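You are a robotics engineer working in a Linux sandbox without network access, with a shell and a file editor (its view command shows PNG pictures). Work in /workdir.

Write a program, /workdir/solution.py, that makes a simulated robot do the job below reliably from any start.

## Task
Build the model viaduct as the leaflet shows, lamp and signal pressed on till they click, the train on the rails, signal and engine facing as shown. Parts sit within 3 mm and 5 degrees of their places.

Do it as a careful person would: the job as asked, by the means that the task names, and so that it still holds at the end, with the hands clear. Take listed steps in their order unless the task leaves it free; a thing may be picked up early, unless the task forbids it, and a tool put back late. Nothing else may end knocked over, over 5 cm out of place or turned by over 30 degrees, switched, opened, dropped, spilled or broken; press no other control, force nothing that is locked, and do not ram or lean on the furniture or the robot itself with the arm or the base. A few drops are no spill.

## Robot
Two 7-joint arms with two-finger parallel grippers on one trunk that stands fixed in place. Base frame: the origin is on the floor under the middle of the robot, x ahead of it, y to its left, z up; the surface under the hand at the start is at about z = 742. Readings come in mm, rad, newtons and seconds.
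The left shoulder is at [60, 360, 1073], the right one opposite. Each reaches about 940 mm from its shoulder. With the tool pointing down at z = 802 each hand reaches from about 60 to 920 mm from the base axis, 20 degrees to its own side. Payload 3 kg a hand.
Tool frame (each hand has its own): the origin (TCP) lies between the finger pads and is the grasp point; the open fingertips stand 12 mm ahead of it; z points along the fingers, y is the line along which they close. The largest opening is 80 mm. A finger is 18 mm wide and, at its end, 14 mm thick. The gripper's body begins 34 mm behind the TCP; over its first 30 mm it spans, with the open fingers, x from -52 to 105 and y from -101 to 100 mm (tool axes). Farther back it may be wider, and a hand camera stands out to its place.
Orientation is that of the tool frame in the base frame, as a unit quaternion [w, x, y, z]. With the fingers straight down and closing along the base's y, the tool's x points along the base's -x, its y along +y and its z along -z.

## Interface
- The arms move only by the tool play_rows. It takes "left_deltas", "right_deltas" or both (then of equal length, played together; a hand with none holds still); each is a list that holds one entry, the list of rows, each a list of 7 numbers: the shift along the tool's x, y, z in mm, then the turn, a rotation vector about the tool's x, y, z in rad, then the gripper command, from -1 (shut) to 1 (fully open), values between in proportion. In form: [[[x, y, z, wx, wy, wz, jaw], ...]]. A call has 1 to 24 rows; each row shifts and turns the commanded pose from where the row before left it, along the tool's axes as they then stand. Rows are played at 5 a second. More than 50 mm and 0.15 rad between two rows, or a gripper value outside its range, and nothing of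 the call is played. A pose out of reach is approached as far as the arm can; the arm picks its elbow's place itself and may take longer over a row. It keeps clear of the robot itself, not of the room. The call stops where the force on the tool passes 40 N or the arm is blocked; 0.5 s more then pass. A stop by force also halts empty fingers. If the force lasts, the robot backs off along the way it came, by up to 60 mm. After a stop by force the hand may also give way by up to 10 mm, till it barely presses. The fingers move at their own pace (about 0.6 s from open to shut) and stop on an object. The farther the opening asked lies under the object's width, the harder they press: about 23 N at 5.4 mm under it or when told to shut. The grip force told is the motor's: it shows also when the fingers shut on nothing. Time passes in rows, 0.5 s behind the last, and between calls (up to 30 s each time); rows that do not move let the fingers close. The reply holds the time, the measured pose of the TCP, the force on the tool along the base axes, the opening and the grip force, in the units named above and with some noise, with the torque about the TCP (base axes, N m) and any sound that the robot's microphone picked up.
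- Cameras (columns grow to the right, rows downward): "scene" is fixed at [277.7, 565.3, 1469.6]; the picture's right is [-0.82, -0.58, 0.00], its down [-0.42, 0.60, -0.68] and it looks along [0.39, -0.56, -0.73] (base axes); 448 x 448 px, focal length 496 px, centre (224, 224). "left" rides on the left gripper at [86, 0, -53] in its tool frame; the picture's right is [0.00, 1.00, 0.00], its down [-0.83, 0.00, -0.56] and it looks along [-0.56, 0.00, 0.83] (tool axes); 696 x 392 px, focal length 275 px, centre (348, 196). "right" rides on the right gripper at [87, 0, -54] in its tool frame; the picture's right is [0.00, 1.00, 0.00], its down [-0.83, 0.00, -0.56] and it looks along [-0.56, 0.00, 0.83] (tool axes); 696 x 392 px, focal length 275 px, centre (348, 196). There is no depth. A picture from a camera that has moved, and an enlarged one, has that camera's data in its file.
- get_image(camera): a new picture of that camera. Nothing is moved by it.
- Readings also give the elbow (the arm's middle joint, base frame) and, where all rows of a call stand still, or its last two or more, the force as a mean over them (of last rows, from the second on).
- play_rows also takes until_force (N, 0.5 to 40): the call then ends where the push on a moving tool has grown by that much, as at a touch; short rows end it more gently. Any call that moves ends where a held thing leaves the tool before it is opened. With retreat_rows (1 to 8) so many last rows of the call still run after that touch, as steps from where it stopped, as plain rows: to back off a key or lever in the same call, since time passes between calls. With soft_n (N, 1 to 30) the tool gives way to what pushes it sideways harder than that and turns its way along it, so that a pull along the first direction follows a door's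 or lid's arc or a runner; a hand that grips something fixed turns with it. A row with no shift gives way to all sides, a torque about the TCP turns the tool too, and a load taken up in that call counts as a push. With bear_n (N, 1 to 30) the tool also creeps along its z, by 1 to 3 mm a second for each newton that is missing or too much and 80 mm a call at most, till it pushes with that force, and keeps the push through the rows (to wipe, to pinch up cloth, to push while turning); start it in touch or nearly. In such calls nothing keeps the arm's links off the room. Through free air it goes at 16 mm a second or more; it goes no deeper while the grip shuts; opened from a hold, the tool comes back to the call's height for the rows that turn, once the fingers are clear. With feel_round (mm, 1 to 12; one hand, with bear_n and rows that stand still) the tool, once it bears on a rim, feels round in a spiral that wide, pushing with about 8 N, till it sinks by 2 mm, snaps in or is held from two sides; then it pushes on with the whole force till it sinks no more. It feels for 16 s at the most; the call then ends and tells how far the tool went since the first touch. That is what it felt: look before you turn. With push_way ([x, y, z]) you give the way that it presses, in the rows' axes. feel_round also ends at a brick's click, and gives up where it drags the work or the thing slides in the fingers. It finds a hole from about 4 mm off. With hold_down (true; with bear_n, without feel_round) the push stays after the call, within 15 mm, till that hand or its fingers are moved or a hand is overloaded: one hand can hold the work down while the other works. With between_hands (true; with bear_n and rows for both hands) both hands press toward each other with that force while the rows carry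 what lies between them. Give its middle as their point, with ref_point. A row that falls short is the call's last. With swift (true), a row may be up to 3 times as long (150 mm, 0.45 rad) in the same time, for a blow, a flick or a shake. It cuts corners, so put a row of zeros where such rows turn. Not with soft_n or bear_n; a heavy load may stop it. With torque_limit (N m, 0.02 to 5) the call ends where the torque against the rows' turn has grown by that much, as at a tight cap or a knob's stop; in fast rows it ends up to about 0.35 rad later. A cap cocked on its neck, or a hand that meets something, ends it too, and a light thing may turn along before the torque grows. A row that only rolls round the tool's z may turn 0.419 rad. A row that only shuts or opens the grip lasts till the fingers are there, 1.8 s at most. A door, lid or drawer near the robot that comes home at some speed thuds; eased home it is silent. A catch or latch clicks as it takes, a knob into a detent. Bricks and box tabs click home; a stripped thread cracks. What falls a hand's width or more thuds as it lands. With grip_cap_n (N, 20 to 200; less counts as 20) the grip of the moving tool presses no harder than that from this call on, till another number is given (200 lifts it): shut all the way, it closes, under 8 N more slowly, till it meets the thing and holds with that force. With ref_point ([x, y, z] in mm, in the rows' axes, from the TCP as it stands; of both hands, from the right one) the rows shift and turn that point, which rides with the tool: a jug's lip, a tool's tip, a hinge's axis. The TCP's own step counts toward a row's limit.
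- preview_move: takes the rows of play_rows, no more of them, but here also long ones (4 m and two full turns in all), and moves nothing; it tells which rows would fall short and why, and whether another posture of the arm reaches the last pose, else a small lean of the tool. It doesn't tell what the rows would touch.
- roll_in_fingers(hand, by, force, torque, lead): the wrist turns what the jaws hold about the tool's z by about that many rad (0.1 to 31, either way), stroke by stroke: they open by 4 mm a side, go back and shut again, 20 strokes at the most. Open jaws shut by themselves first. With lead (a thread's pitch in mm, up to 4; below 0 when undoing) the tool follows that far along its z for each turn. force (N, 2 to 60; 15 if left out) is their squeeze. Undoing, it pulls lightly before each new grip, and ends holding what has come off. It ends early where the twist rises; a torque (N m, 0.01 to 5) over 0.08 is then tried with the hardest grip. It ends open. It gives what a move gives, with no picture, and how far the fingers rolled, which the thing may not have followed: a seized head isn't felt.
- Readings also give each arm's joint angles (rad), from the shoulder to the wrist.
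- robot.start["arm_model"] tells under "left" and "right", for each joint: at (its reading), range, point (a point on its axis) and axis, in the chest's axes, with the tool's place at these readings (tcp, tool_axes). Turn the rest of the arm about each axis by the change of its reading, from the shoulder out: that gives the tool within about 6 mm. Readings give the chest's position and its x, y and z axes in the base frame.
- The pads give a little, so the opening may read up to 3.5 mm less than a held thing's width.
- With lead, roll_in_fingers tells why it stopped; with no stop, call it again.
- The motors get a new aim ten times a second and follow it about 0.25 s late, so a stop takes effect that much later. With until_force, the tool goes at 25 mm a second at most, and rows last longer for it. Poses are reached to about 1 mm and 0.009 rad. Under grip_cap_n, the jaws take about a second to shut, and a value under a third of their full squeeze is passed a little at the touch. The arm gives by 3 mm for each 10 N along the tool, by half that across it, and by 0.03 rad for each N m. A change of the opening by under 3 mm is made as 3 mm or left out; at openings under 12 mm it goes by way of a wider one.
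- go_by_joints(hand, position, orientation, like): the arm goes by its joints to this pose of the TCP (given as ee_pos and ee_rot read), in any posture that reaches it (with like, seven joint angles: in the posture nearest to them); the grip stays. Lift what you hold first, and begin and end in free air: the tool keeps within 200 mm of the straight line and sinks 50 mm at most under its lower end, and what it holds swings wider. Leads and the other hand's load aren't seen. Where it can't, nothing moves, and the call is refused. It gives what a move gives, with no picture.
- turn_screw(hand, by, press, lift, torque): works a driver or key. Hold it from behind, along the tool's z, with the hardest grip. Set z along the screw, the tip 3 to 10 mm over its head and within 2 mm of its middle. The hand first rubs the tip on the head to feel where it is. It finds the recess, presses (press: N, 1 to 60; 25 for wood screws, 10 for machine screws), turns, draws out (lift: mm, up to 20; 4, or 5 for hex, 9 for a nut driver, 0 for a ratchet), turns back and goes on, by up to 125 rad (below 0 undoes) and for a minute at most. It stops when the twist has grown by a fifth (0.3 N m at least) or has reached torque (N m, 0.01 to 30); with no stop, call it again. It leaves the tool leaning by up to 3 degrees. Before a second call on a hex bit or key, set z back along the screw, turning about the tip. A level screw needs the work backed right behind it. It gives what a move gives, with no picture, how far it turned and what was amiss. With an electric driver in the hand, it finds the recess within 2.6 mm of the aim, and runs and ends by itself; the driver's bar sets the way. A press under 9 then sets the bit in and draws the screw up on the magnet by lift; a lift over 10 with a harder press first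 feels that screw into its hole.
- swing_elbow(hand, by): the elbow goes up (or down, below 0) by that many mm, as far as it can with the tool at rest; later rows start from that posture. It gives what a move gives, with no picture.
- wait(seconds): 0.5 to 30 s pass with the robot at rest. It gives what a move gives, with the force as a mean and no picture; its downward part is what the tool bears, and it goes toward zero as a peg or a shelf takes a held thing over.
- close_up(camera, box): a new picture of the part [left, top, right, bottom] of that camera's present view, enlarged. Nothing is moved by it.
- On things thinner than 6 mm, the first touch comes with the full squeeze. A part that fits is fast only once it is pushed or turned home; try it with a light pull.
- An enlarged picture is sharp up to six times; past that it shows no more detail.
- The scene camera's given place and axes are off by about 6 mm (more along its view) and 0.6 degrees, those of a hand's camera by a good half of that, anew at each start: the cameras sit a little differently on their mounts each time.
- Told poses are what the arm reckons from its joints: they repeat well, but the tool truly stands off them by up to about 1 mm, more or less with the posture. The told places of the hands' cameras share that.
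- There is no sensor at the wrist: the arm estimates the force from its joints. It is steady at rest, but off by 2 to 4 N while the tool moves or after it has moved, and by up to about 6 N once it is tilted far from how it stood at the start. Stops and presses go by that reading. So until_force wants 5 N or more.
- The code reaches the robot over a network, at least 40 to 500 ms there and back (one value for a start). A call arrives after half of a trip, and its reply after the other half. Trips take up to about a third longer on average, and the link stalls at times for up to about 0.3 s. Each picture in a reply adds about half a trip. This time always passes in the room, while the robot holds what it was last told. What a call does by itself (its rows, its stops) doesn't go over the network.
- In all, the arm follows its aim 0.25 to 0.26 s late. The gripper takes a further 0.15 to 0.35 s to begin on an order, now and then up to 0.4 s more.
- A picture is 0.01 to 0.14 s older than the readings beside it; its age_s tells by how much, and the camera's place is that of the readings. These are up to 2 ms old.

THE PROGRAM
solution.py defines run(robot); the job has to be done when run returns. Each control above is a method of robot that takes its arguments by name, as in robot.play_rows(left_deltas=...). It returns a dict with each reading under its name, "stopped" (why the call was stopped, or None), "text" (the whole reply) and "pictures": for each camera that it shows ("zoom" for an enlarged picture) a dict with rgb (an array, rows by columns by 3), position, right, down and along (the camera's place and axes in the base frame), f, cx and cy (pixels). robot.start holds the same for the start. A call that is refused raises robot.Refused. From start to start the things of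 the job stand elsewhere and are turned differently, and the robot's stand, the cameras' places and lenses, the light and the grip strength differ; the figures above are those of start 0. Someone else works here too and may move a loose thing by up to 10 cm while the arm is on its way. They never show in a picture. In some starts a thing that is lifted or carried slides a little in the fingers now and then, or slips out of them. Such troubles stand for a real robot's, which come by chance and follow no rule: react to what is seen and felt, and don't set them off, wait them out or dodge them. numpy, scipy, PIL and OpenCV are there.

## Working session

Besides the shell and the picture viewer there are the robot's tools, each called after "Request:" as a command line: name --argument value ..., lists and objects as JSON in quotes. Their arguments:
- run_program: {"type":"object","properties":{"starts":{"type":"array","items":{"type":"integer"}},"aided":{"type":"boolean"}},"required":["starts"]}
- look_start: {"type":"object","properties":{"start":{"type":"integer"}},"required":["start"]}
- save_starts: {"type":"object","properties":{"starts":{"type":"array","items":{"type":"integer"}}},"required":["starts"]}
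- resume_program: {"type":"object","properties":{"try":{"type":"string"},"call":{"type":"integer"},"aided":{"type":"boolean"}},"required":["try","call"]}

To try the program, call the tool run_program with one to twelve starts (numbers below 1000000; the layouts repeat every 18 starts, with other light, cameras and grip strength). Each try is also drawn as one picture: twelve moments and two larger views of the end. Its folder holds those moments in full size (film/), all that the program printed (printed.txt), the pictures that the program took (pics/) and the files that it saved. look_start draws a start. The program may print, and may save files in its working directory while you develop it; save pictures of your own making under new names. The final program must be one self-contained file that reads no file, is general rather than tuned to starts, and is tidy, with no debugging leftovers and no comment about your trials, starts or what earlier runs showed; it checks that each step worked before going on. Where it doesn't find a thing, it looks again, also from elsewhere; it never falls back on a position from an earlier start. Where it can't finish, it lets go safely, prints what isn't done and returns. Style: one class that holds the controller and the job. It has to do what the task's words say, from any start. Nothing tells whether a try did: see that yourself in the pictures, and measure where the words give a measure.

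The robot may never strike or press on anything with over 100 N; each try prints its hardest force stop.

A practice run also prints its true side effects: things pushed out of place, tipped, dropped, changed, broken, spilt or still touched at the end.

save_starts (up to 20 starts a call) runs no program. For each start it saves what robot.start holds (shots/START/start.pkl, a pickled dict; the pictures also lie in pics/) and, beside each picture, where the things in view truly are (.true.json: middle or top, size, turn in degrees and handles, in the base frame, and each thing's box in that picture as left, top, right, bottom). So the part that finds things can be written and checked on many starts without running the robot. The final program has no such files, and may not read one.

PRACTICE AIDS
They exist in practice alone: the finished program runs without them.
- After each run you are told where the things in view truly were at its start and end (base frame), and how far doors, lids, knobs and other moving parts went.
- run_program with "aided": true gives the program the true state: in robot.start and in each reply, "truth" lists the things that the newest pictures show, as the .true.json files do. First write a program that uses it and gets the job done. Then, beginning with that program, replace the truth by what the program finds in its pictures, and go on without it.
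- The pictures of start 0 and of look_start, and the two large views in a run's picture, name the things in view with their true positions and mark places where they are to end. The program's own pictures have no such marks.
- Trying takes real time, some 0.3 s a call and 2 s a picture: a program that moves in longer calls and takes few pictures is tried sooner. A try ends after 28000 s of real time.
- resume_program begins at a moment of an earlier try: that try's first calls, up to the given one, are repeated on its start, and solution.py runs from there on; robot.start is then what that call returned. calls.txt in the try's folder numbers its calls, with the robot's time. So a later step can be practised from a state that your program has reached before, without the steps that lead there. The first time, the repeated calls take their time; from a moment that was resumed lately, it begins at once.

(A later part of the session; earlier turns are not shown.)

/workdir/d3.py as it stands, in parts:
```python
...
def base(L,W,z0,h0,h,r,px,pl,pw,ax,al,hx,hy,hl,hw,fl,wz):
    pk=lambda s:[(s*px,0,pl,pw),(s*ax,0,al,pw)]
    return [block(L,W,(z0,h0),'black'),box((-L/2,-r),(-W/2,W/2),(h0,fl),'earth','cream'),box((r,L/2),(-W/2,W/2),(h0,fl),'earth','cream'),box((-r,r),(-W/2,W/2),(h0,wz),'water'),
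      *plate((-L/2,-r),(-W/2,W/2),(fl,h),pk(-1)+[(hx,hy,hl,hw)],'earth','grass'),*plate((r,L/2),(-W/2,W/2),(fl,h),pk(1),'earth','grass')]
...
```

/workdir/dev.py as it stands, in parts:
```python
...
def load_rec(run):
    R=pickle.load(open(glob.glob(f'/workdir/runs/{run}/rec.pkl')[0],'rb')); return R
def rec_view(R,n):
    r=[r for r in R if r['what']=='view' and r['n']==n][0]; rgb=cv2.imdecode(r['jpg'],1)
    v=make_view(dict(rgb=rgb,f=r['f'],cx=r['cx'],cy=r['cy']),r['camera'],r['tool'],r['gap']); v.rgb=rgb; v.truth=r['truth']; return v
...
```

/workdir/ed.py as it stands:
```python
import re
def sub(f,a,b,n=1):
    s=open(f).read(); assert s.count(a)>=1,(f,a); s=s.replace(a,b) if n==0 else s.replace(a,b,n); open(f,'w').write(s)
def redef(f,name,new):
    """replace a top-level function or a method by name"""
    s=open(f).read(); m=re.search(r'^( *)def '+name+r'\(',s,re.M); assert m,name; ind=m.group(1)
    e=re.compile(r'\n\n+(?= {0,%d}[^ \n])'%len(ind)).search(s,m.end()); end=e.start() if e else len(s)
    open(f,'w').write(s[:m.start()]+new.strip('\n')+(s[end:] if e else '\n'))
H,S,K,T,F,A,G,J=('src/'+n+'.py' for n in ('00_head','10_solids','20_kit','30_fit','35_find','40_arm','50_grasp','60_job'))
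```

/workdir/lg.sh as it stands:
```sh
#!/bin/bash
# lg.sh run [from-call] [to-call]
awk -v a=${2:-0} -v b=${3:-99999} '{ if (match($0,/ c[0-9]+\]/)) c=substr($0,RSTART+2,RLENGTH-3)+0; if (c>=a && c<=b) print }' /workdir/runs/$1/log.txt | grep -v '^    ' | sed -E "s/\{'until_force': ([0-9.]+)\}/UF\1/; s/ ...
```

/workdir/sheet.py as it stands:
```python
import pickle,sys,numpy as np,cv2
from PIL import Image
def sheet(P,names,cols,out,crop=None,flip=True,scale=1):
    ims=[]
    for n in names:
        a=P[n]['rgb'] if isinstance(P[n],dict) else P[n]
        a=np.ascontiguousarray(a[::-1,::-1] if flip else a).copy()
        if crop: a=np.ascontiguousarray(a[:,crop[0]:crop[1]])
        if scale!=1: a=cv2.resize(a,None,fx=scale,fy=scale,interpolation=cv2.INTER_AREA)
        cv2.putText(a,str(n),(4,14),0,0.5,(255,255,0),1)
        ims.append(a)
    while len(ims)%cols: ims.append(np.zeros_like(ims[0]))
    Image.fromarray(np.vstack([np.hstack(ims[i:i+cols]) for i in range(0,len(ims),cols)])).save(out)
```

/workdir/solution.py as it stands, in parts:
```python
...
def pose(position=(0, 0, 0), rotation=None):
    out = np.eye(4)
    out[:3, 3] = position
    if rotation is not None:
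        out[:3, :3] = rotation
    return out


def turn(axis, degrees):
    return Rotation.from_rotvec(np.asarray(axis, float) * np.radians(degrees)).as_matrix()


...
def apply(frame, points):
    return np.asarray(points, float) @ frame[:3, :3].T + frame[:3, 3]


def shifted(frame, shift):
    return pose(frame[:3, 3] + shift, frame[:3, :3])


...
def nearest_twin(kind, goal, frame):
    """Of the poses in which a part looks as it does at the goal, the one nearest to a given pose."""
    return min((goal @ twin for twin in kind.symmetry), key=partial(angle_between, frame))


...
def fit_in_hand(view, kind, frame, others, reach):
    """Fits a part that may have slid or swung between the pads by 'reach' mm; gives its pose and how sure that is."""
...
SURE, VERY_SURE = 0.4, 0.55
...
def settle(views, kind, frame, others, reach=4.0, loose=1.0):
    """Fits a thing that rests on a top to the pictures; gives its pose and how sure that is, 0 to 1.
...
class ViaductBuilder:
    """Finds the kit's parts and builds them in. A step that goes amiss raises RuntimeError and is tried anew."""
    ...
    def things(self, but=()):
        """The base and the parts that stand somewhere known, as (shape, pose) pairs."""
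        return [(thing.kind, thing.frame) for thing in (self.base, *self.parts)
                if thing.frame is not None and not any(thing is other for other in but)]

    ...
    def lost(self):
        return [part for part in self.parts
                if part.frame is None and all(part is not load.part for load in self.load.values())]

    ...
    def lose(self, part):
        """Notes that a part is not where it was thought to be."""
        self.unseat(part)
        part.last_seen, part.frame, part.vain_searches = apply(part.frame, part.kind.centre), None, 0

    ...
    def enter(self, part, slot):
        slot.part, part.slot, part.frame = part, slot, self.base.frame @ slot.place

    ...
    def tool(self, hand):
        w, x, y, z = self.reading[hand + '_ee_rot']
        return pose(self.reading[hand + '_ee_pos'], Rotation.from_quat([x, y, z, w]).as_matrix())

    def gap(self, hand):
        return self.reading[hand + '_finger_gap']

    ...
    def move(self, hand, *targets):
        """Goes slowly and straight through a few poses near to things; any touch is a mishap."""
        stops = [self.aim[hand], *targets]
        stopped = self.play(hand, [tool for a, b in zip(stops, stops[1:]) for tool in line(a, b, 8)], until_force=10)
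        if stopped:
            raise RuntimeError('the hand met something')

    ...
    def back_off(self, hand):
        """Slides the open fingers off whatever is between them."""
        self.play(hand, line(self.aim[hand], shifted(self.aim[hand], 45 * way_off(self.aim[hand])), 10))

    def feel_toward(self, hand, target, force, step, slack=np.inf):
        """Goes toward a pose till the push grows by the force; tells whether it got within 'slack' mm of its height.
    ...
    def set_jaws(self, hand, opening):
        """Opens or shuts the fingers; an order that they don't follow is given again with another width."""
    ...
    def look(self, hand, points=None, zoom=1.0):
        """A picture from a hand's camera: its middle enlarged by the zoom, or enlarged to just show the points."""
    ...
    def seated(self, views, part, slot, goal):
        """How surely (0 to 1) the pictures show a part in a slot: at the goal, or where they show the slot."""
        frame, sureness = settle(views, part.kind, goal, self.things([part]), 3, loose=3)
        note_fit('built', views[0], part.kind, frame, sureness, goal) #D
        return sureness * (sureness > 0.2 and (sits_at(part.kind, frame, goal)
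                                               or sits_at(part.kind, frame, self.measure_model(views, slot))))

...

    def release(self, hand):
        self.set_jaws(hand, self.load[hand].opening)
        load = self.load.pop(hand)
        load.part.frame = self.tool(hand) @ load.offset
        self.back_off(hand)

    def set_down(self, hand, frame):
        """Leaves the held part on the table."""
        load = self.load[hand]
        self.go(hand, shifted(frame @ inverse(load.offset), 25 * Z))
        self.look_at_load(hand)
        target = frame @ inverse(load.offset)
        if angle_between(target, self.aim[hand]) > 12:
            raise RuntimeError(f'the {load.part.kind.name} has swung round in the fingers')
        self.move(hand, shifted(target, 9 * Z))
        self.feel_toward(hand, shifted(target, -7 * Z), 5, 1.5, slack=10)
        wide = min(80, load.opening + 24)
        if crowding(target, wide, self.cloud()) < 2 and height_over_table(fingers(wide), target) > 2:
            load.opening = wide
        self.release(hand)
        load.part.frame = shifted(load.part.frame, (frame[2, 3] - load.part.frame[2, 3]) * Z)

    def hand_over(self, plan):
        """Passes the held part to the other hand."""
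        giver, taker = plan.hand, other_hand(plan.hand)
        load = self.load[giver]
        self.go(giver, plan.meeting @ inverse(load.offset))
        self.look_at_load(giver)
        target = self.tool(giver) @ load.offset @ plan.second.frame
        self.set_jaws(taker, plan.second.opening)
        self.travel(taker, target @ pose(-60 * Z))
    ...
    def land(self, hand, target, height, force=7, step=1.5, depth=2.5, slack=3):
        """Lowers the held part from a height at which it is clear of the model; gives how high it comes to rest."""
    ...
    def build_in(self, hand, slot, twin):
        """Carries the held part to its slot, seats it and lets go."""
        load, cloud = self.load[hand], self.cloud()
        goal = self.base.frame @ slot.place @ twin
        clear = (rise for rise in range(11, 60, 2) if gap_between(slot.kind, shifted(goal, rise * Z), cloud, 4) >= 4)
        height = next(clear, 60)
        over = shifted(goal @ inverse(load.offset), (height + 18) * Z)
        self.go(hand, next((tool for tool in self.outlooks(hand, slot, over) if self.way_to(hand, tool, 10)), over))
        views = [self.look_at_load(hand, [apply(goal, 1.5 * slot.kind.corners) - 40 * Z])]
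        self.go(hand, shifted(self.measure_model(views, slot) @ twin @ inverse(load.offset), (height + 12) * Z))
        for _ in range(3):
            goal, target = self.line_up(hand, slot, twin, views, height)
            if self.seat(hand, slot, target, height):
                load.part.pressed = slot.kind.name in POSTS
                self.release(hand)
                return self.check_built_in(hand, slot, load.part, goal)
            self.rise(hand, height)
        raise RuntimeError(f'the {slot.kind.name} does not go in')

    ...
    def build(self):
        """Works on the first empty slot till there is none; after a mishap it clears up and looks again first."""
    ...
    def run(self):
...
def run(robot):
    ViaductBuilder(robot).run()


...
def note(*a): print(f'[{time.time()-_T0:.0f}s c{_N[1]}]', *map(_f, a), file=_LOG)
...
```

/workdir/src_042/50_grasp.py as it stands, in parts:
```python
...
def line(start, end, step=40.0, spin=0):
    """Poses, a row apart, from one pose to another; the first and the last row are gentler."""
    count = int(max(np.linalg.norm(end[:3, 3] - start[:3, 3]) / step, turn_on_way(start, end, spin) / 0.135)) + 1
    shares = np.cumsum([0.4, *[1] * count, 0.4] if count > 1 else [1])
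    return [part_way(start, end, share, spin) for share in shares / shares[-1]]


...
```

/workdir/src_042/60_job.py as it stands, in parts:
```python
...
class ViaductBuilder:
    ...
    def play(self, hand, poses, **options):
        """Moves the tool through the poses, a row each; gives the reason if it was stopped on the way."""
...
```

View /workdir/v/fit.png

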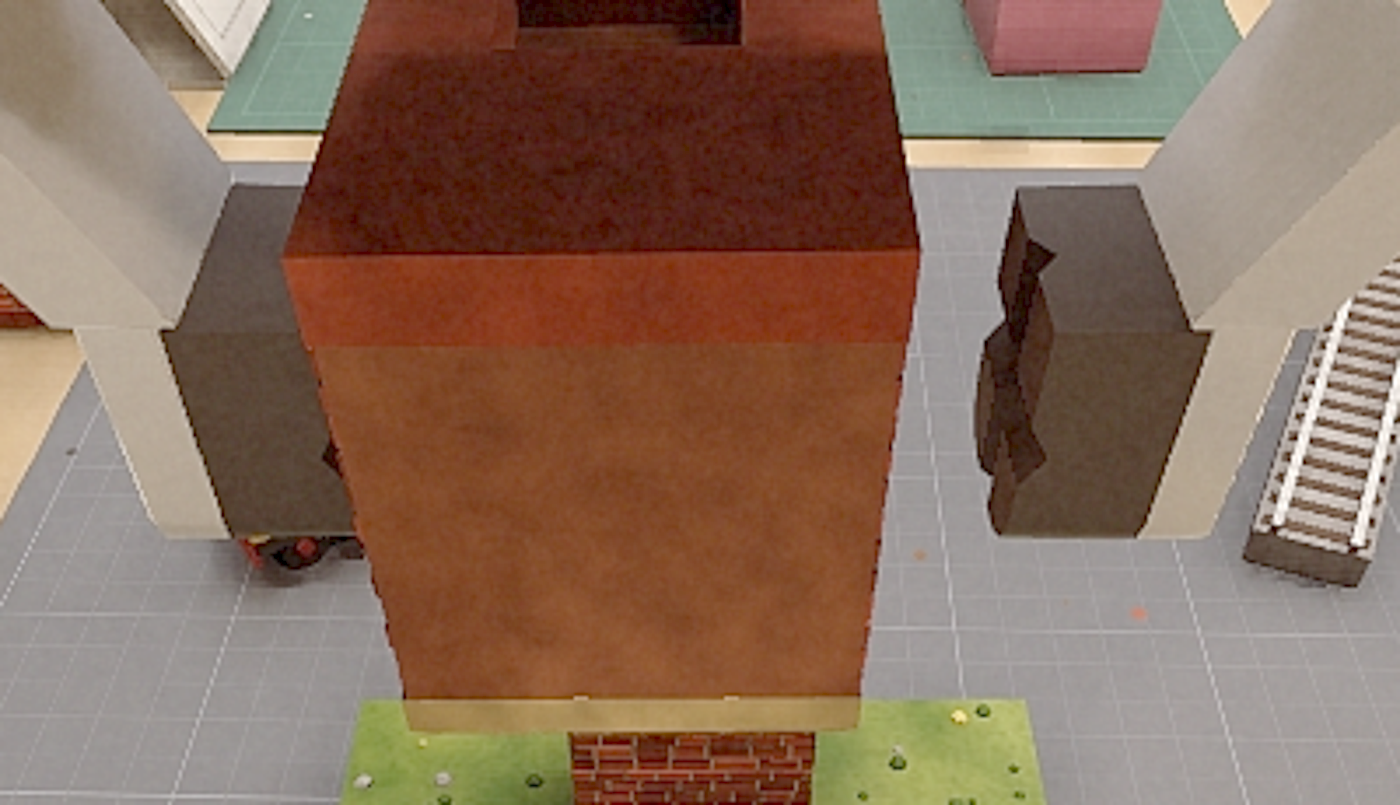

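```bash
cd /workdir; grep -i -n "thud\|sound\|heard" runs/042_start98/log.txt | cut -c1-260 | head -5; grep -E "play l|straighten left" runs/042_start98/log.txt | awk '{ if (match($0,/ c[0-9]+\]/)) c=substr($0,RSTART+2,RLENGTH-3)+0; if (c>=238 && c<=330) print }' | cut -c1-150 | head; for r in 021_start37 021_start43 030_start30 035_start64 039_start82; do W=140 ./lg.sh $r | grep -B1 "does not sit right"; done
```

```text
313:[1106s c268]  play r 24  t=719 [ 475.3 -332.8 1035.8] err [ 0.8 -0.6 -1.3] 0.56 F [0.8, 0.7, -1.0] gap 44.60 el 1374  heard: thud, thud
[866s c238]  play l 7  t=574 [ 689.8 -118.3  878.5] err [-0.1 -0.7 -0.6] 0.19 F [0.0, -0.6, -1.3] gap 44.90 el 1153  
[869s c240]  play l 7  t=577 [ 689.7 -118.2  923.7] err [ 0.1 -0.3 -0.2] 0.19 F [1.5, -0.4, -1.4] gap 44.90 el 1169  
[874s c241]  play l 18  t=581 [ 377.7  478.1 1061.4] err [-2.3 -1.9  1.4] 0.16 F [-1.1, -1.0, -0.2] gap 44.90 el 1373  
[1110s c272]  play l 14  t=729 [ 541.6  -34.9 1048.8] err [ 1.  -0.3 -1. ] 0.60 F [-1.2, 2.2, 1.3] gap 44.90 el 1315  
[1112s c274]  play l 6  t=731 [ 541.1  124.9 1050.7] err [ 0.5 -0.1  0.9] 0.41 F [-1.5, 2.1, 1.7] gap 44.90 el 1368  
[1113s c276]  play l 6  t=733 [ 540.3  285.  1051. ] err [-0.3  0.4  1.2] 0.41 F [-0.1, 1.6, 2.5] gap 44.90 el 1385  
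[1117s c278]  play l 24  t=739 [ 660.4  284.8 1062.2] err [-0.3  0.1  0.8] 0.56 F [1.2, -0.3, -0.7] gap 44.90 el 1376  
[1119s c279]  play l 21  t=744 [ 766.2  284.9 1072.5] err [0.6 0.3 1.4] 0.50 F [0.8, -1.1, -0.7] gap 44.90 el 1349  
[1121s c281]  play l 6  t=746 [ 766.   125.2 1071.2] err [0.4 0.2 0.1] 0.34 F [0.6, -1.3, -2.5] gap 44.90 el 1327  
[1122s c283]  play l 6  t=748 [ 766.1  -34.7 1070.2] err [ 0.5 -0.1 -0.9] 0.34 F [-1.1, -1.6, -2.2] gap 44.90 el 1270  
[c114] built v34 abutment 0.15 <624.6,-192.5,752.5 yaw-86.7 tilt1.4> d [-0.9 -3.3 0.2] [-0. 1.3 -0.1]
[c114] MISHAP the abutment does not sit right
[c296] built v71 parapet 0.94 <757.6,42.4,851.1 yaw85.8 tilt0.8> d [-1.4 4. 0. ] [0.3 0. 0. ]
[c296] MISHAP the parapet does not sit right
[c515] site v101 asm 0.75 <735.1,4.1,743.1 yaw-89.8 tilt0.2> d [-0.1 -0.1 -0. ] [ 0.1 0.2 -0. ]
[c515] MISHAP the wagon does not sit right
--
[c578] site v119 asm 0.80 <734.1,5.0,742.5 yaw-89.8 tilt0.2> d [-0.2 0.1 0.1] [ 0.1 0.4 -0. ]
[c578] MISHAP the wagon does not sit right
[c270] built v60 arch 0.23 <785.2,-58.7,806.5 yaw84.3 tilt0.3> d [-2.4 -0.8 0.4] [0.1 0.1 1. ]
[c270] MISHAP the arch does not sit right
[c528] built v113 engine 0.54 <790.4,-22.4,862.7 yaw83.5 tilt0.1> d [-0. -0.9 -0.3] [0. 0.3 0.1]
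[c528] MISHAP the engine does not sit right
```

```bash
cd /workdir; W=170 ./lg.sh 035_start64 262 300 | grep -v "play r\|play l 2[0-9]" | head -24; python - <<'EOF'
from dev import *
ims={'a':rec_view(load_rec('035_start64'),60).rgb,'b':rec_view(load_rec('021_start37'),34).rgb}
sheet(ims,list(ims),2,'v/fit.png')
EOF
```

```text
[c262] play l 8 UF7 t=708 [791.3 -30.8 844.9] err [ 1. -1.6 0. ] 0.22 F [-0.9, -0.7, -0.4] gap 36.00 el 1087 STOP6
[c262] landed 5.68
[c263] play l 6 t=710 [791.5 -30.4 883.8] err [ 1.2 -1.2 -0.4] 0.11 F [-1.1, -0.4, -1.3] gap 36.00 el 1110 
[c264] play l 1 UF10 t=711 [790.1 -33.9 882.4] err [ 0.3 -0.3 -0.3] 0.11 F [-0.6, 0.2, -1.4] gap 36.00 el 1109 
[c267] play l 7 UF7 t=721 [790.7 -33.4 837.3] err [0.9 0.2 0.6] 0.17 F [-0.9, 1.0, -1.1] gap 36.00 el 1082 
[c267] landed -1.90
[c268] play l 1 t=722 [790.6 -33.5 837.3] err [0.8 0.1 0.6] 0.17 F [-0.7, 1.0, -0.5] gap 45.10 el 1082 
[c269] play l 7 t=724 [789.7 -33.2 881.9] err [ 0.2 0.3 -0. ] 0.17 F [-0.2, 1.5, -2.5] gap 45.10 el 1110 
[c270] built v60 arch 0.23 <785.2,-58.7,806.5 yaw84.3 tilt0.3> d [-2.4 -0.8 0.4] [0.1 0.1 1. ]
[c270] MISHAP the arch does not sit right
[c271] play l 7 t=727 [789.4 -33.2 927.3] err [0.5 0.1 0.4] 0.17 F [0.4, 0.3, -0.4] gap 45.10 el 1131 
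[c271] state 292
[c272] play l 17 t=731 [ 378.7 480.1 1059.9] err [-1.3 0.1 -0.1] 0.38 F [-0.4, 0.0, -0.1] gap 45.10 el 1347 
[c273] play l 1 t=732 [ 379.3 479.3 1060.3] err [-0.2 -0.7 0.3] 0.43 F [-0.6, -0.5, 0.0] gap 45.10 el 1349 
[c274] straighten left None
[c285] built v61 arch 0.18 <789.1,-58.3,806.1 yaw79.4 tilt2.6> d [ 2.6 -1.1 -0.4] [ 0.5 2.8 -3.8]
[c285] closely arch [788. -61.3 825. ] 4 [0.0, 0.0, 0.25] <789.7,-28.6,789.4 yaw-95.8 tilt88.3>
[c293] site v67 asm 0.74 <787.6,-57.0,742.4 yaw83.1 tilt0.2> d [ 0. -0. -0.] [ 0. 0. -0.]
[c293] built v66 hut 0.53 <823.4,-131.3,753.5 yaw82.6 tilt0.9> d [0.4 0.2 1. ] [ 0.9 -0.1 -0.6]
[c293] built v66 arch 0.62 <779.2,-126.6,806.4 yaw83.0 tilt0.6> d [-0. -0.1 -0.1] [-0.1 0.5 -0.1]
[c293] built v67 arch 0.55 <796.2,12.9,807.4 yaw83.2 tilt0.9> d [0.2 0.6 1. ] [-0.8 0.2 0.1]
[c293] review deck 0.87 <632.5,-49.6,742.3 yaw-85.1 tilt0.3>
[c293] review parapet 0.56 <701.0,-329.9,742.1 yaw89.9 tilt1.9>
[c293] review lamp 0.73 <796.6,-283.0,750.1 yaw-90.8 tilt93.6>
```

View /workdir/v/fit.png

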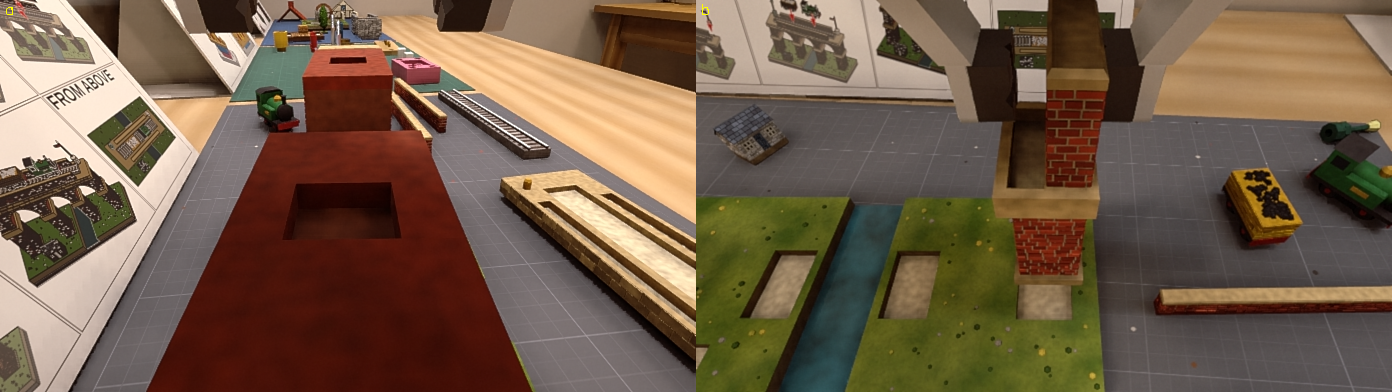

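```bash
cd /workdir; cat > p60.py <<'EOF'
import sys,subprocess
print(subprocess.run('python build.py resume 042_start98 240',shell=True,capture_output=True,text=True).stdout)
body={
'R1':'''
    self.set_jaws(hand,0); check('shut')
    self.move(hand,shifted(target,45*Z)); self.land(hand,target,43); check('landed')
    self.set_jaws(hand,45); check('open'); self.back_off(hand); check('off')
''',
'R2':'''
    t=target@pose(-4.3*Y)
    self.move(hand,shifted(t,45*Z)); self.land(hand,t,43,depth=5); check('landed')
    self.back_off(hand); check('off')
''',
'R3':'''
    self.set_jaws(hand,0); check('shut')
    self.move(hand,shifted(target,45*Z)); self.land(hand,target,43); check('landed')
    self.set_jaws(hand,45); check('open'); self.set_jaws(hand,53); check('wide'); self.back_off(hand); check('off')
''',
'R4':'''
    self.set_jaws(hand,0); check('shut')
    self.move(hand,shifted(target,45*Z)); self.land(hand,target,43); check('landed')
    self.set_jaws(hand,45); check('open'); self.feel_toward(hand,shifted(self.aim[hand],-4*Z),7,1.0); check('pushed'); self.back_off(hand); check('off')
'''}[sys.argv[1]]
open('solution.py','a').write('''
def _probe(self):
    hand='left'; kind=self.kit['arch']; slot=self.slots[6]
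    off=pose((-23.92,-0.45,28.82),turn(X,180)); target=pose((689.7,-117.5,835.5),self.aim[hand][:3,:3])
    def check(what):
        view=self.look(hand,apply(self.tool(hand)@off,1.3*kind.corners)); half=(self.gap(hand)-36)/2
        out=[round(float(fit_in_hand(view,kind,view.tool@pose(s*half*Y)@off,self.things(),2.5)[1]),2) for s in (-1,0,1)]
        print(what,view.number,self.gap(hand),out,'in slot',round(float(settle([view],kind,self.base.frame@slot.place,self.things(),3,loose=3)[1]),2),self.tool(hand)[:3,3],self.reading['left_force'])
    check('start')
'''+body+'''
ViaductBuilder.run=_probe
''')
EOF
python p60.py R1
```

```text
resume at call 240
2703 lines
```

Request:
resume_program --try "042_start98" --call 240

```text
start 98: the program ran to its end; ended at 598 s after 13 calls; force stops 0; side effects: via arch0 is still touched; picture: runs/043_start98/film.png
truly, at the start (base frame, mm): scenic river base middle [687.0, -72.0, 750.0], turned -88.0 degrees; tall brick abutment middle [826.0, 270.0, 789.0], turned -125.0 degrees; brick pier middle [784.0, 175.0, 771.0], turned -43.0 degrees; long brick parapet middle [692.0, -307.0, 751.0], turned -112.0 degrees; tall brick abutment middle [697.0, 125.0, 789.0], turned 70.0 degrees; brick pier middle [746.0, 247.0, 771.0], turned 59.0 degrees; long brick parapet middle [853.0, -358.0, 751.0], turned -178.0 degrees; brick arch middle [574.0, 259.0, 762.0], turned -84.0 degrees; brick arch middle [516.0, 165.0, 761.0], turned 147.0 degrees; brick arch middle [655.0, 220.0, 762.0], turned -44.0 degrees; viaduct deck middle [572.0, -105.0, 753.0], turned 88.0 degrees; railway track middle [525.0, -355.0, 748.0], turned -113.0 degrees; model steam engine middle [802.0, -70.0, 762.0], turned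 8.0 degrees; model coal wagon middle [770.0, -273.0, 756.0], turned 35.0 degrees; model lineside hut middle [635.0, 124.0, 757.0], turned 29.0 degrees; model lamp post middle [777.0, -406.0, 748.0], turned -75.0 degrees
truly, at the end (base frame, mm): scenic river base middle [687.0, -72.0, 750.0], turned -88.0 degrees; tall brick abutment middle [685.0, 34.0, 799.0], turned 91.0 degrees; brick pier middle [687.0, -37.0, 781.0], turned -89.0 degrees; long brick parapet middle [692.0, -307.0, 751.0], turned -112.0 degrees; tall brick abutment middle [690.0, -178.0, 799.0], turned -89.0 degrees; brick pier middle [688.0, -107.0, 781.0], turned -88.0 degrees; long brick parapet middle [853.0, -358.0, 751.0], turned -178.0 degrees; brick arch middle [694.0, -144.0, 869.0], turned -89.0 degrees; brick arch middle [686.0, -2.0, 826.0], turned -88.0 degrees; brick arch middle [655.0, 220.0, 762.0], turned -44.0 degrees; viaduct deck middle [405.0, -150.0, 751.0], turned -90.0 degrees; railway track middle [525.0, -355.0, 748.0], turned -113.0 degrees; model steam engine middle [802.0, -70.0, 762.0], turned 8.0 degrees; model coal wagon middle [770.0, -273.0, 756.0], turned 35.0 degrees; model lineside hut middle [642.0, -4.0, 767.0], turned -88.0 degrees; model lamp post middle [777.0, -406.0, 748.0], turned -75.0 degrees
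start 0 44.9 [0.2, 0.26, 0.7] in slot 0.24 [ 689.7 -118.2  923.7] [1.5, -0.4, -1.4]
shut 1 35.9 [0.64, 0.64, 0.63] in slot 0.22 [ 689.5 -118.7  923.3] [-1.5, 0.4, -0.2]
landed 2 35.9 [0.72, 0.73, 0.73] in slot 0.88 [ 690.6 -119.   835.4] [0.4, 0.2, 2.7]
open 3 44.9 [0.17, 0.2, 0.28] in slot 0.43 [ 691.1 -119.1  835.1] [-0.1, 0.2, 3.6]
off 4 44.9 [0.2, 0.28, 0.69] in slot 0.2 [ 689.7 -119.3  877.2] [-0.3, 0.5, -1.1]
```

```bash
cd /workdir; python p60.py R3
```

```text
resume at call 240
2703 lines
```

Request:
resume_program --try "042_start98" --call 240

```text
start 98: the program ran to its end; ended at 597 s after 14 calls; force stops 0; side effects: via arch0 is still touched; picture: runs/044_start98/film.png
truly, at the start (base frame, mm): scenic river base middle [687.0, -72.0, 750.0], turned -88.0 degrees; tall brick abutment middle [826.0, 270.0, 789.0], turned -125.0 degrees; brick pier middle [784.0, 175.0, 771.0], turned -43.0 degrees; long brick parapet middle [692.0, -307.0, 751.0], turned -112.0 degrees; tall brick abutment middle [697.0, 125.0, 789.0], turned 70.0 degrees; brick pier middle [746.0, 247.0, 771.0], turned 59.0 degrees; long brick parapet middle [853.0, -358.0, 751.0], turned -178.0 degrees; brick arch middle [574.0, 259.0, 762.0], turned -84.0 degrees; brick arch middle [516.0, 165.0, 761.0], turned 147.0 degrees; brick arch middle [655.0, 220.0, 762.0], turned -44.0 degrees; viaduct deck middle [572.0, -105.0, 753.0], turned 88.0 degrees; railway track middle [525.0, -355.0, 748.0], turned -113.0 degrees; model steam engine middle [802.0, -70.0, 762.0], turned 8.0 degrees; model coal wagon middle [770.0, -273.0, 756.0], turned 35.0 degrees; model lineside hut middle [635.0, 124.0, 757.0], turned 29.0 degrees; model lamp post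 middle [777.0, -406.0, 748.0], turned -75.0 degrees
truly, at the end (base frame, mm): scenic river base middle [687.0, -72.0, 750.0], turned -88.0 degrees; tall brick abutment middle [685.0, 34.0, 799.0], turned 91.0 degrees; brick pier middle [687.0, -37.0, 781.0], turned -89.0 degrees; long brick parapet middle [692.0, -307.0, 751.0], turned -112.0 degrees; tall brick abutment middle [690.0, -178.0, 799.0], turned -89.0 degrees; brick pier middle [688.0, -107.0, 781.0], turned -88.0 degrees; long brick parapet middle [853.0, -358.0, 751.0], turned -178.0 degrees; brick arch middle [698.0, -143.0, 871.0], turned -89.0 degrees; brick arch middle [686.0, -2.0, 826.0], turned -88.0 degrees; brick arch middle [655.0, 220.0, 762.0], turned -44.0 degrees; viaduct deck middle [405.0, -150.0, 751.0], turned -90.0 degrees; railway track middle [525.0, -355.0, 748.0], turned -113.0 degrees; model steam engine middle [802.0, -70.0, 762.0], turned 8.0 degrees; model coal wagon middle [770.0, -273.0, 756.0], turned 35.0 degrees; model lineside hut middle [642.0, -4.0, 767.0], turned -88.0 degrees; model lamp post middle [777.0, -406.0, 748.0], turned -75.0 degrees
start 0 44.9 [0.2, 0.28, 0.68] in slot 0.22 [ 689.7 -118.2  923.7] [1.5, -0.4, -1.4]
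shut 1 35.9 [0.64, 0.64, 0.64] in slot 0.27 [ 689.4 -118.8  923.4] [-2.5, 0.0, -1.1]
landed 2 35.9 [0.74, 0.72, 0.73] in slot 0.81 [ 690.4 -117.9  835.2] [0.4, -0.6, 1.0]
open 3 44.9 [0.16, 0.3, 0.37] in slot 0.78 [ 690.3 -117.9  835. ] [-0.3, -0.9, 2.8]
wide 4 52.7 [0.11, 0.17, 0.33] in slot 0.33 [ 690.  -117.8  834.7] [0.0, -0.5, 0.1]
off 5 52.9 [0.17, 0.15, 0.57] in slot 0.16 [ 690.3 -118.6  879.9] [-1.1, -0.1, -0.9]
```

```bash
cd /workdir; python p60.py R4
```

```text
resume at call 240
2703 lines
```

Request:
resume_program --try "042_start98" --call 240

```text
start 98: the program ran to its end; ended at 598 s after 14 calls; force stops 0; side effects: via arch0 is still touched; picture: runs/045_start98/film.png
truly, at the start (base frame, mm): scenic river base middle [687.0, -72.0, 750.0], turned -88.0 degrees; tall brick abutment middle [826.0, 270.0, 789.0], turned -125.0 degrees; brick pier middle [784.0, 175.0, 771.0], turned -43.0 degrees; long brick parapet middle [692.0, -307.0, 751.0], turned -112.0 degrees; tall brick abutment middle [697.0, 125.0, 789.0], turned 70.0 degrees; brick pier middle [746.0, 247.0, 771.0], turned 59.0 degrees; long brick parapet middle [853.0, -358.0, 751.0], turned -178.0 degrees; brick arch middle [574.0, 259.0, 762.0], turned -84.0 degrees; brick arch middle [516.0, 165.0, 761.0], turned 147.0 degrees; brick arch middle [655.0, 220.0, 762.0], turned -44.0 degrees; viaduct deck middle [572.0, -105.0, 753.0], turned 88.0 degrees; railway track middle [525.0, -355.0, 748.0], turned -113.0 degrees; model steam engine middle [802.0, -70.0, 762.0], turned 8.0 degrees; model coal wagon middle [770.0, -273.0, 756.0], turned 35.0 degrees; model lineside hut middle [635.0, 124.0, 757.0], turned 29.0 degrees; model lamp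 post middle [777.0, -406.0, 748.0], turned -75.0 degrees
truly, at the end (base frame, mm): scenic river base middle [687.0, -72.0, 750.0], turned -88.0 degrees; tall brick abutment middle [685.0, 34.0, 799.0], turned 91.0 degrees; brick pier middle [687.0, -37.0, 781.0], turned -89.0 degrees; long brick parapet middle [692.0, -307.0, 751.0], turned -112.0 degrees; tall brick abutment middle [690.0, -178.0, 799.0], turned -89.0 degrees; brick pier middle [688.0, -107.0, 781.0], turned -88.0 degrees; long brick parapet middle [853.0, -358.0, 751.0], turned -178.0 degrees; brick arch middle [694.0, -143.0, 867.0], turned -89.0 degrees; brick arch middle [686.0, -2.0, 826.0], turned -88.0 degrees; brick arch middle [655.0, 220.0, 762.0], turned -44.0 degrees; viaduct deck middle [405.0, -150.0, 751.0], turned -90.0 degrees; railway track middle [525.0, -355.0, 748.0], turned -113.0 degrees; model steam engine middle [802.0, -70.0, 762.0], turned 8.0 degrees; model coal wagon middle [770.0, -273.0, 756.0], turned 35.0 degrees; model lineside hut middle [642.0, -4.0, 767.0], turned -88.0 degrees; model lamp post middle [777.0, -406.0, 748.0], turned -75.0 degrees
start 0 44.9 [0.19, 0.29, 0.68] in slot 0.23 [ 689.7 -118.2  923.7] [1.5, -0.4, -1.4]
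shut 1 35.9 [0.63, 0.63, 0.63] in slot 0.29 [ 689.4 -118.8  923.4] [-1.1, 0.1, 0.3]
landed 2 35.9 [0.72, 0.72, 0.73] in slot 0.87 [ 690.4 -118.2  835.1] [-0.1, -0.4, 1.9]
open 3 44.9 [0.23, 0.29, 0.4] in slot 0.8 [ 690.2 -118.1  834.9] [0.1, -0.4, 2.2]
pushed 4 44.9 [0.16, 0.26, 0.29] in slot 0.45 [ 691.2 -118.6  834.7] [0.0, 0.9, 6.5]
off 5 44.9 [0.25, 0.23, 0.66] in slot 0.18 [ 690.  -118.6  874.8] [0.0, 0.1, -1.9]
```

```bash
cd /workdir; python - <<'EOF'
s=open('p60.py').read()
s=s.replace("""'''}[sys""","""''',
'R5':'''
    self.set_jaws(hand,0); check('shut')
    self.move(hand,shifted(target,45*Z)); self.land(hand,target,43); check('landed')
    self.set_jaws(hand,45); check('open'); top=self.aim[hand]
    for d in (4,7,10,13):
        self.play(hand,line(self.aim[hand],shifted(top,-d*Z),1.0),until_force=20); check('pushed %d'%d)
        if self.tool(hand)[2,3]<829: break
    self.back_off(hand); check('off')
'''}[sys""")
open('p60.py','w').write(s)
EOF
python p60.py R5; W=170 ./lg.sh 021_start37 104 135 | head -30
```

```text
resume at call 240
2703 lines

[c104] play l 24 t=303 [ 641.1 -123.2 862.1] err [ 0.7 -0.3 1.1] 0.44 F [0.2, 0.6, 0.5] gap 12.80 el 1204 
[c105] play l 4 t=305 [ 624.3 -139.8 866.5] err [1. 0.3 1. ] 0.48 F [-1.7, 0.5, 0.6] gap 12.80 el 1209 
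[c106] load v32 abutment 0.61 <623.9,-134.1,782.0 yaw-86.7 tilt0.2> d [ 0.1 0.2 -0.6] [ 0.3 -0. -0.2]
[c106] site v32 asm 0.95 <620.3,-82.3,742.2 yaw-86.6 tilt0.2> d [ 0. 0. -0.] [-0. 0. -0.]
[c107] play l 7 t=309 [ 628.4 -194.6 861.5] err [ 1.1 -0.3 1.4] 0.57 F [-0.3, -0.9, 2.4] gap 12.80 el 1142 
[c108] play l 5 UF10 t=311 [ 626.9 -194.1 848.9] err [-0.4 0.2 0.8] 0.48 F [0.1, 0.0, 2.1] gap 12.80 el 1139 
[c109] load v33 abutment 0.58 <625.8,-189.4,764.4 yaw-86.5 tilt0.8> d [-0.2 -0. 0.1] [-0. 0.1 0.2]
[c109] site v33 asm 0.95 <620.2,-82.4,742.0 yaw-86.6 tilt0.1> d [-0. 0. -0.] [-0. -0. -0.]
[c109] miss [0.8 0.7 1.5]
[c110] play l 1 UF10 t=313 [ 627.4 -194.7 845.4] err [-0.3 0.2 0.1] 0.35 F [-0.2, 0.5, 2.7] gap 12.80 el 1133 
[c111] play l 11 UF7 t=316 [ 627.2 -195.1 837. ] err [-0.5 -0.2 3.7] 0.46 F [-1.5, -0.3, 5.1] gap 12.80 el 1129 
[c112] play l 1 t=318 [ 627.7 -195.6 837. ] err [ 0. -0.7 3.7] 0.60 F [-1.0, -0.1, 7.4] gap 21.80 el 1129 
[c113] play l 7 t=321 [ 627.3 -195.1 878.9] err [-0.4 -0.1 0.6] 0.46 F [-1.9, 0.8, 0.9] gap 21.80 el 1149 
[c114] built v34 abutment 0.15 <624.6,-192.5,752.5 yaw-86.7 tilt1.4> d [-0.9 -3.3 0.2] [-0. 1.3 -0.1]
[c114] MISHAP the abutment does not sit right
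[c115] play l 7 t=324 [ 627.1 -195. 924.7] err [-0.4 0.2 1.2] 0.46 F [1.0, -0.5, -0.1] gap 21.80 el 1165 
[c115] state 376
[c116] play l 19 t=329 [ 378.5 480. 1056.4] err [-1.5 0. -3.6] 0.41 F [-0.1, -1.2, 1.4] gap 21.80 el 1346 
[c117] play l 1 t=331 [ 378.8 479.9 1056.6] err [-0.6 -0.1 -0.7] 0.41 F [-0.2, -1.3, 1.5] gap 21.80 el 1346 
[c118] straighten left None
[c119] play r 10 t=337 [ 562.7 -192.2 1004.2] err [-2. -0.6 -1.6] 0.56 F [-0.3, -0.3, 0.4] gap 80.00 el 1374 
[c121] play r 14 t=342 [ 624.9 -204.9 1012.2] err [-1. 0.7 -0.1] 0.94 F [0.2, -0.5, 2.1] gap 80.00 el 1355 
[c123] play r 14 t=346 [ 630.2 -191.1 1012. ] err [-0.2 0.1 -0.7] 0.78 F [0.8, 0.2, 0.9] gap 80.00 el 1382 
[c124] site v36 asm 0.88 <619.2,-82.7,742.2 yaw-86.5 tilt0.1> d [-0. 0. 0.] [-0. -0. 0.]
[c124] review abutment True 0.72 <612.7,25.4,752.3 yaw93.8 tilt0.9> 1.50
[c124] review hut False 0.75 <732.3,34.7,742.7 yaw154.9 tilt0.3> 1.35
[c124] review track False 0.76 <512.9,-323.5,743.3 yaw-85.4 tilt0.3> 1.61
[c124] review parapet False 0.85 <564.2,-340.9,743.1 yaw-89.2 tilt1.4> 1.76
[c124] review parapet False 0.85 <628.2,-335.3,743.1 yaw-85.6 tilt1.9> 0.55
[c124] review lamp False 0.86 <771.2,-395.9,750.7 yaw109.7 tilt94.5> 0.82
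```

Request:
resume_program --try "042_start98" --call 240

```text
start 98: the program ran to its end; ended at 602 s after 18 calls; force stops 0; side effects: none; picture: runs/046_start98/film.png
truly, at the start (base frame, mm): scenic river base middle [687.0, -72.0, 750.0], turned -88.0 degrees; tall brick abutment middle [826.0, 270.0, 789.0], turned -125.0 degrees; brick pier middle [784.0, 175.0, 771.0], turned -43.0 degrees; long brick parapet middle [692.0, -307.0, 751.0], turned -112.0 degrees; tall brick abutment middle [697.0, 125.0, 789.0], turned 70.0 degrees; brick pier middle [746.0, 247.0, 771.0], turned 59.0 degrees; long brick parapet middle [853.0, -358.0, 751.0], turned -178.0 degrees; brick arch middle [574.0, 259.0, 762.0], turned -84.0 degrees; brick arch middle [516.0, 165.0, 761.0], turned 147.0 degrees; brick arch middle [655.0, 220.0, 762.0], turned -44.0 degrees; viaduct deck middle [572.0, -105.0, 753.0], turned 88.0 degrees; railway track middle [525.0, -355.0, 748.0], turned -113.0 degrees; model steam engine middle [802.0, -70.0, 762.0], turned 8.0 degrees; model coal wagon middle [770.0, -273.0, 756.0], turned 35.0 degrees; model lineside hut middle [635.0, 124.0, 757.0], turned 29.0 degrees; model lamp post middle [777.0, -406.0, 748.0], turned -75.0 degrees
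truly, at the end (base frame, mm): scenic river base middle [687.0, -72.0, 750.0], turned -88.0 degrees; tall brick abutment middle [685.0, 34.0, 799.0], turned 91.0 degrees; brick pier middle [687.0, -37.0, 781.0], turned -89.0 degrees; long brick parapet middle [692.0, -307.0, 751.0], turned -112.0 degrees; tall brick abutment middle [690.0, -178.0, 799.0], turned -88.0 degrees; brick pier middle [688.0, -108.0, 781.0], turned -88.0 degrees; long brick parapet middle [853.0, -358.0, 751.0], turned -178.0 degrees; brick arch middle [690.0, -143.0, 828.0], turned -87.0 degrees; brick arch middle [686.0, -2.0, 826.0], turned -88.0 degrees; brick arch middle [655.0, 220.0, 762.0], turned -44.0 degrees; viaduct deck middle [405.0, -150.0, 751.0], turned -90.0 degrees; railway track middle [525.0, -355.0, 748.0], turned -113.0 degrees; model steam engine middle [802.0, -70.0, 762.0], turned 8.0 degrees; model coal wagon middle [770.0, -273.0, 756.0], turned 35.0 degrees; model lineside hut middle [642.0, -4.0, 767.0], turned -88.0 degrees; model lamp post middle [777.0, -406.0, 748.0], turned -75.0 degrees
start 0 44.9 [0.18, 0.28, 0.68] in slot 0.23 [ 689.7 -118.2  923.7] [1.5, -0.4, -1.4]
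shut 1 35.9 [0.63, 0.63, 0.63] in slot 0.29 [ 689.4 -118.8  923.4] [-1.1, 0.1, 0.1]
landed 2 35.9 [0.74, 0.72, 0.72] in slot 0.85 [ 690.2 -118.1  835.1] [-0.1, -0.2, 1.8]
open 3 44.9 [0.23, 0.29, 0.39] in slot 0.8 [ 690.1 -118.   835. ] [-0.2, -0.1, 3.0]
pushed 4 4 44.9 [0.24, 0.27, 0.35] in slot 0.48 [ 691.1 -118.5  834.7] [-0.3, 1.2, 7.8]
pushed 7 5 45.1 [0.2, 0.25, 0.28] in slot 0.4 [ 692.5 -118.4  834.3] [0.4, 2.1, 12.0]
pushed 10 6 44.9 [0.17, 0.25, 0.21] in slot 0.46 [ 690.4 -118.1  824.3] [0.2, 0.3, -1.9]
off 7 44.9 [0.09, 0.11, 0.09] in slot 0.88 [ 689.9 -118.7  870.1] [0.7, 1.5, -0.7]
```

```bash
cd /workdir; grep -n "def sits_at" -B1 -A8 src/*.py; cat > e85.py <<'EOF'
from ed import *
redef(J,'release','''
    def release(self, hand):
        """Lets go and backs off; gives a picture of the place where the part is left.

        A part that clings to a pad is stood on its place again, and the pad is pushed down off it.
        """
        self.set_jaws(hand, self.load[hand].opening)
        load, seat = self.load.pop(hand), self.aim[hand]
        kind = load.part.kind
        load.part.frame = place = self.tool(hand) @ load.offset
        for force in (25, 32, 32):
            self.back_off(hand)
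            view = self.look(hand, apply(place, 1.6 * kind.corners - 0.6 * kind.centre))
            in_place = settle([view], kind, place, self.things([load.part]), 3, loose=3)[1] > VERY_SURE
            shift = None if in_place else self.clinging(hand, load)
            if shift is None:
                return view
            self.move(hand, self.aim[hand] @ pose(-shift))
            self.feel_toward(hand, shifted(seat @ pose(-shift), -11 * Z), force, 2)
        raise RuntimeError(f'the {kind.name} clings to a finger')

    def clinging(self, hand, load):
        """How far, in the tool frame, a part that was let go has gone along with a pad; None if it hasn't."""
        kind, others = load.part.kind, self.things([load.part])
        view = self.look(hand, apply(self.tool(hand) @ load.offset, kind.corners))
        shifts = [side * (self.gap(hand) - load.width) / 2 * Y for side in (1, -1)]
        fits = [fit_in_hand(view, kind, view.tool @ pose(shift) @ load.offset, others, 2.5)[1] for shift in shifts]
        note('clinging?', f'v{view.number}', kind.name, *fits) #D
        return shifts[np.argmax(fits)] if max(fits) > SURE else None
''')
sub(J,'''                self.release(hand)
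                return self.check_built_in(hand, slot, load.part, goal)
''','''                return self.check_built_in(self.release(hand), slot, load.part, goal)
''')
redef(J,'check_built_in','''
    def check_built_in(self, view, slot, part, goal):
        if self.seated([view], part, slot, goal) < VERY_SURE:
            self.lose(part)
            raise RuntimeError(f'the {slot.kind.name} does not sit right')
        self.enter(part, slot)
''')
EOF
python e85.py; cat > p61.py <<'EOF'
import sys,subprocess
print(subprocess.run('python build.py resume 042_start98 240',shell=True,capture_output=True,text=True).stdout)
open('solution.py','a').write('''
def _probe(self):
    hand='left'; kind=self.kit['arch']; slot=self.slots[6]; _N[1]=236
    part=[p for p in self.parts if p.kind is kind and p.frame is None][0]; part.last_seen=None
    off=pose((-23.92,-0.45,28.82),Rotation.from_matrix([[1,0,-.008],[0,-1,.007],[-.008,-.007,-1]]).as_matrix())
    self.aim[hand]=pose((689.7,-117.5,833.0),self.aim[hand][:3,:3]); self.opening[hand]=0
    self.load[hand]=SimpleNamespace(part=part,width=36,opening=45,offset=off)
    goal=nearest_twin(kind,self.base.frame@slot.place,self.aim[hand]@off)
    advance=self.advance
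    def first(slot):
        self.advance=advance
        self.check_built_in(self.release(hand),slot,part,goal)
    self.advance=first; self.lost=lambda: [] if self.advance is first else ViaductBuilder.lost(self)
    _run0(self)
_run0=ViaductBuilder.run
ViaductBuilder.run=_probe
''')
EOF
python p61.py
```

```text
src/10_solids.py-186-
src/10_solids.py:187:def sits_at(kind, frame, goal):
src/10_solids.py-188-    """Whether a part sits at a pose, or at one that looks the same; a long part's ends are hard to see."""
src/10_solids.py-189-    if kind.name == 'lamp':
src/10_solids.py-190-        goal = upright_like(goal, frame)
src/10_solids.py-191-    miss = apply(inverse(goal) @ frame, kind.centre) - kind.centre
src/10_solids.py-192-    near = np.linalg.norm(miss * (0.4 if kind.radius > 70 else 1, 1, 1)) < 2.7
src/10_solids.py-193-    return near and min(angle_between(frame, goal @ twin) for twin in kind.symmetry) < 4.5
src/10_solids.py-194-
src/10_solids.py-195-
resume at call 240
2724 lines
```

Request:
resume_program --try "042_start98" --call 236

```text
start 98: the program ran to its end; ended at 4278 s after 938 calls; force stops 0; side effects: none; picture: runs/047_start98/film.png
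truly, at the start (base frame, mm): scenic river base middle [687.0, -72.0, 750.0], turned -88.0 degrees; tall brick abutment middle [826.0, 270.0, 789.0], turned -125.0 degrees; brick pier middle [784.0, 175.0, 771.0], turned -43.0 degrees; long brick parapet middle [692.0, -307.0, 751.0], turned -112.0 degrees; tall brick abutment middle [697.0, 125.0, 789.0], turned 70.0 degrees; brick pier middle [746.0, 247.0, 771.0], turned 59.0 degrees; long brick parapet middle [853.0, -358.0, 751.0], turned -178.0 degrees; brick arch middle [574.0, 259.0, 762.0], turned -84.0 degrees; brick arch middle [516.0, 165.0, 761.0], turned 147.0 degrees; brick arch middle [655.0, 220.0, 762.0], turned -44.0 degrees; viaduct deck middle [572.0, -105.0, 753.0], turned 88.0 degrees; railway track middle [525.0, -355.0, 748.0], turned -113.0 degrees; model steam engine middle [802.0, -70.0, 762.0], turned 8.0 degrees; model coal wagon middle [770.0, -273.0, 756.0], turned 35.0 degrees; model lineside hut middle [635.0, 124.0, 757.0], turned 29.0 degrees; model lamp post middle [777.0, -406.0, 748.0], turned -75.0 degrees
truly, at the end (base frame, mm): scenic river base middle [687.0, -72.0, 750.0], turned -88.0 degrees; tall brick abutment middle [685.0, 34.0, 799.0], turned 91.0 degrees; brick pier middle [687.0, -37.0, 781.0], turned -89.0 degrees; long brick parapet middle [692.0, -307.0, 751.0], turned -112.0 degrees; tall brick abutment middle [690.0, -178.0, 799.0], turned -88.0 degrees; brick pier middle [688.0, -107.0, 781.0], turned -88.0 degrees; long brick parapet middle [853.0, -358.0, 751.0], turned -178.0 degrees; brick arch middle [772.0, -110.0, 778.0], turned -172.0 degrees; brick arch middle [686.0, -2.0, 826.0], turned -88.0 degrees; brick arch middle [655.0, 220.0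, 762.0], turned -44.0 degrees; viaduct deck middle [405.0, -150.0, 751.0], turned -90.0 degrees; railway track middle [525.0, -355.0, 748.0], turned -113.0 degrees; model steam engine middle [802.0, -67.0, 762.0], turned 8.0 degrees; model coal wagon middle [770.0, -273.0, 756.0], turned 35.0 degrees; model lineside hut middle [642.0, -4.0, 767.0], turned -88.0 degrees; model lamp post middle [777.0, -406.0, 748.0], turned -75.0 degrees
Gave up: the arch is nowhere to be seen. Not built in: arch, arch, deck, track, parapet, parapet, lamp, signal, wagon, engine.
```

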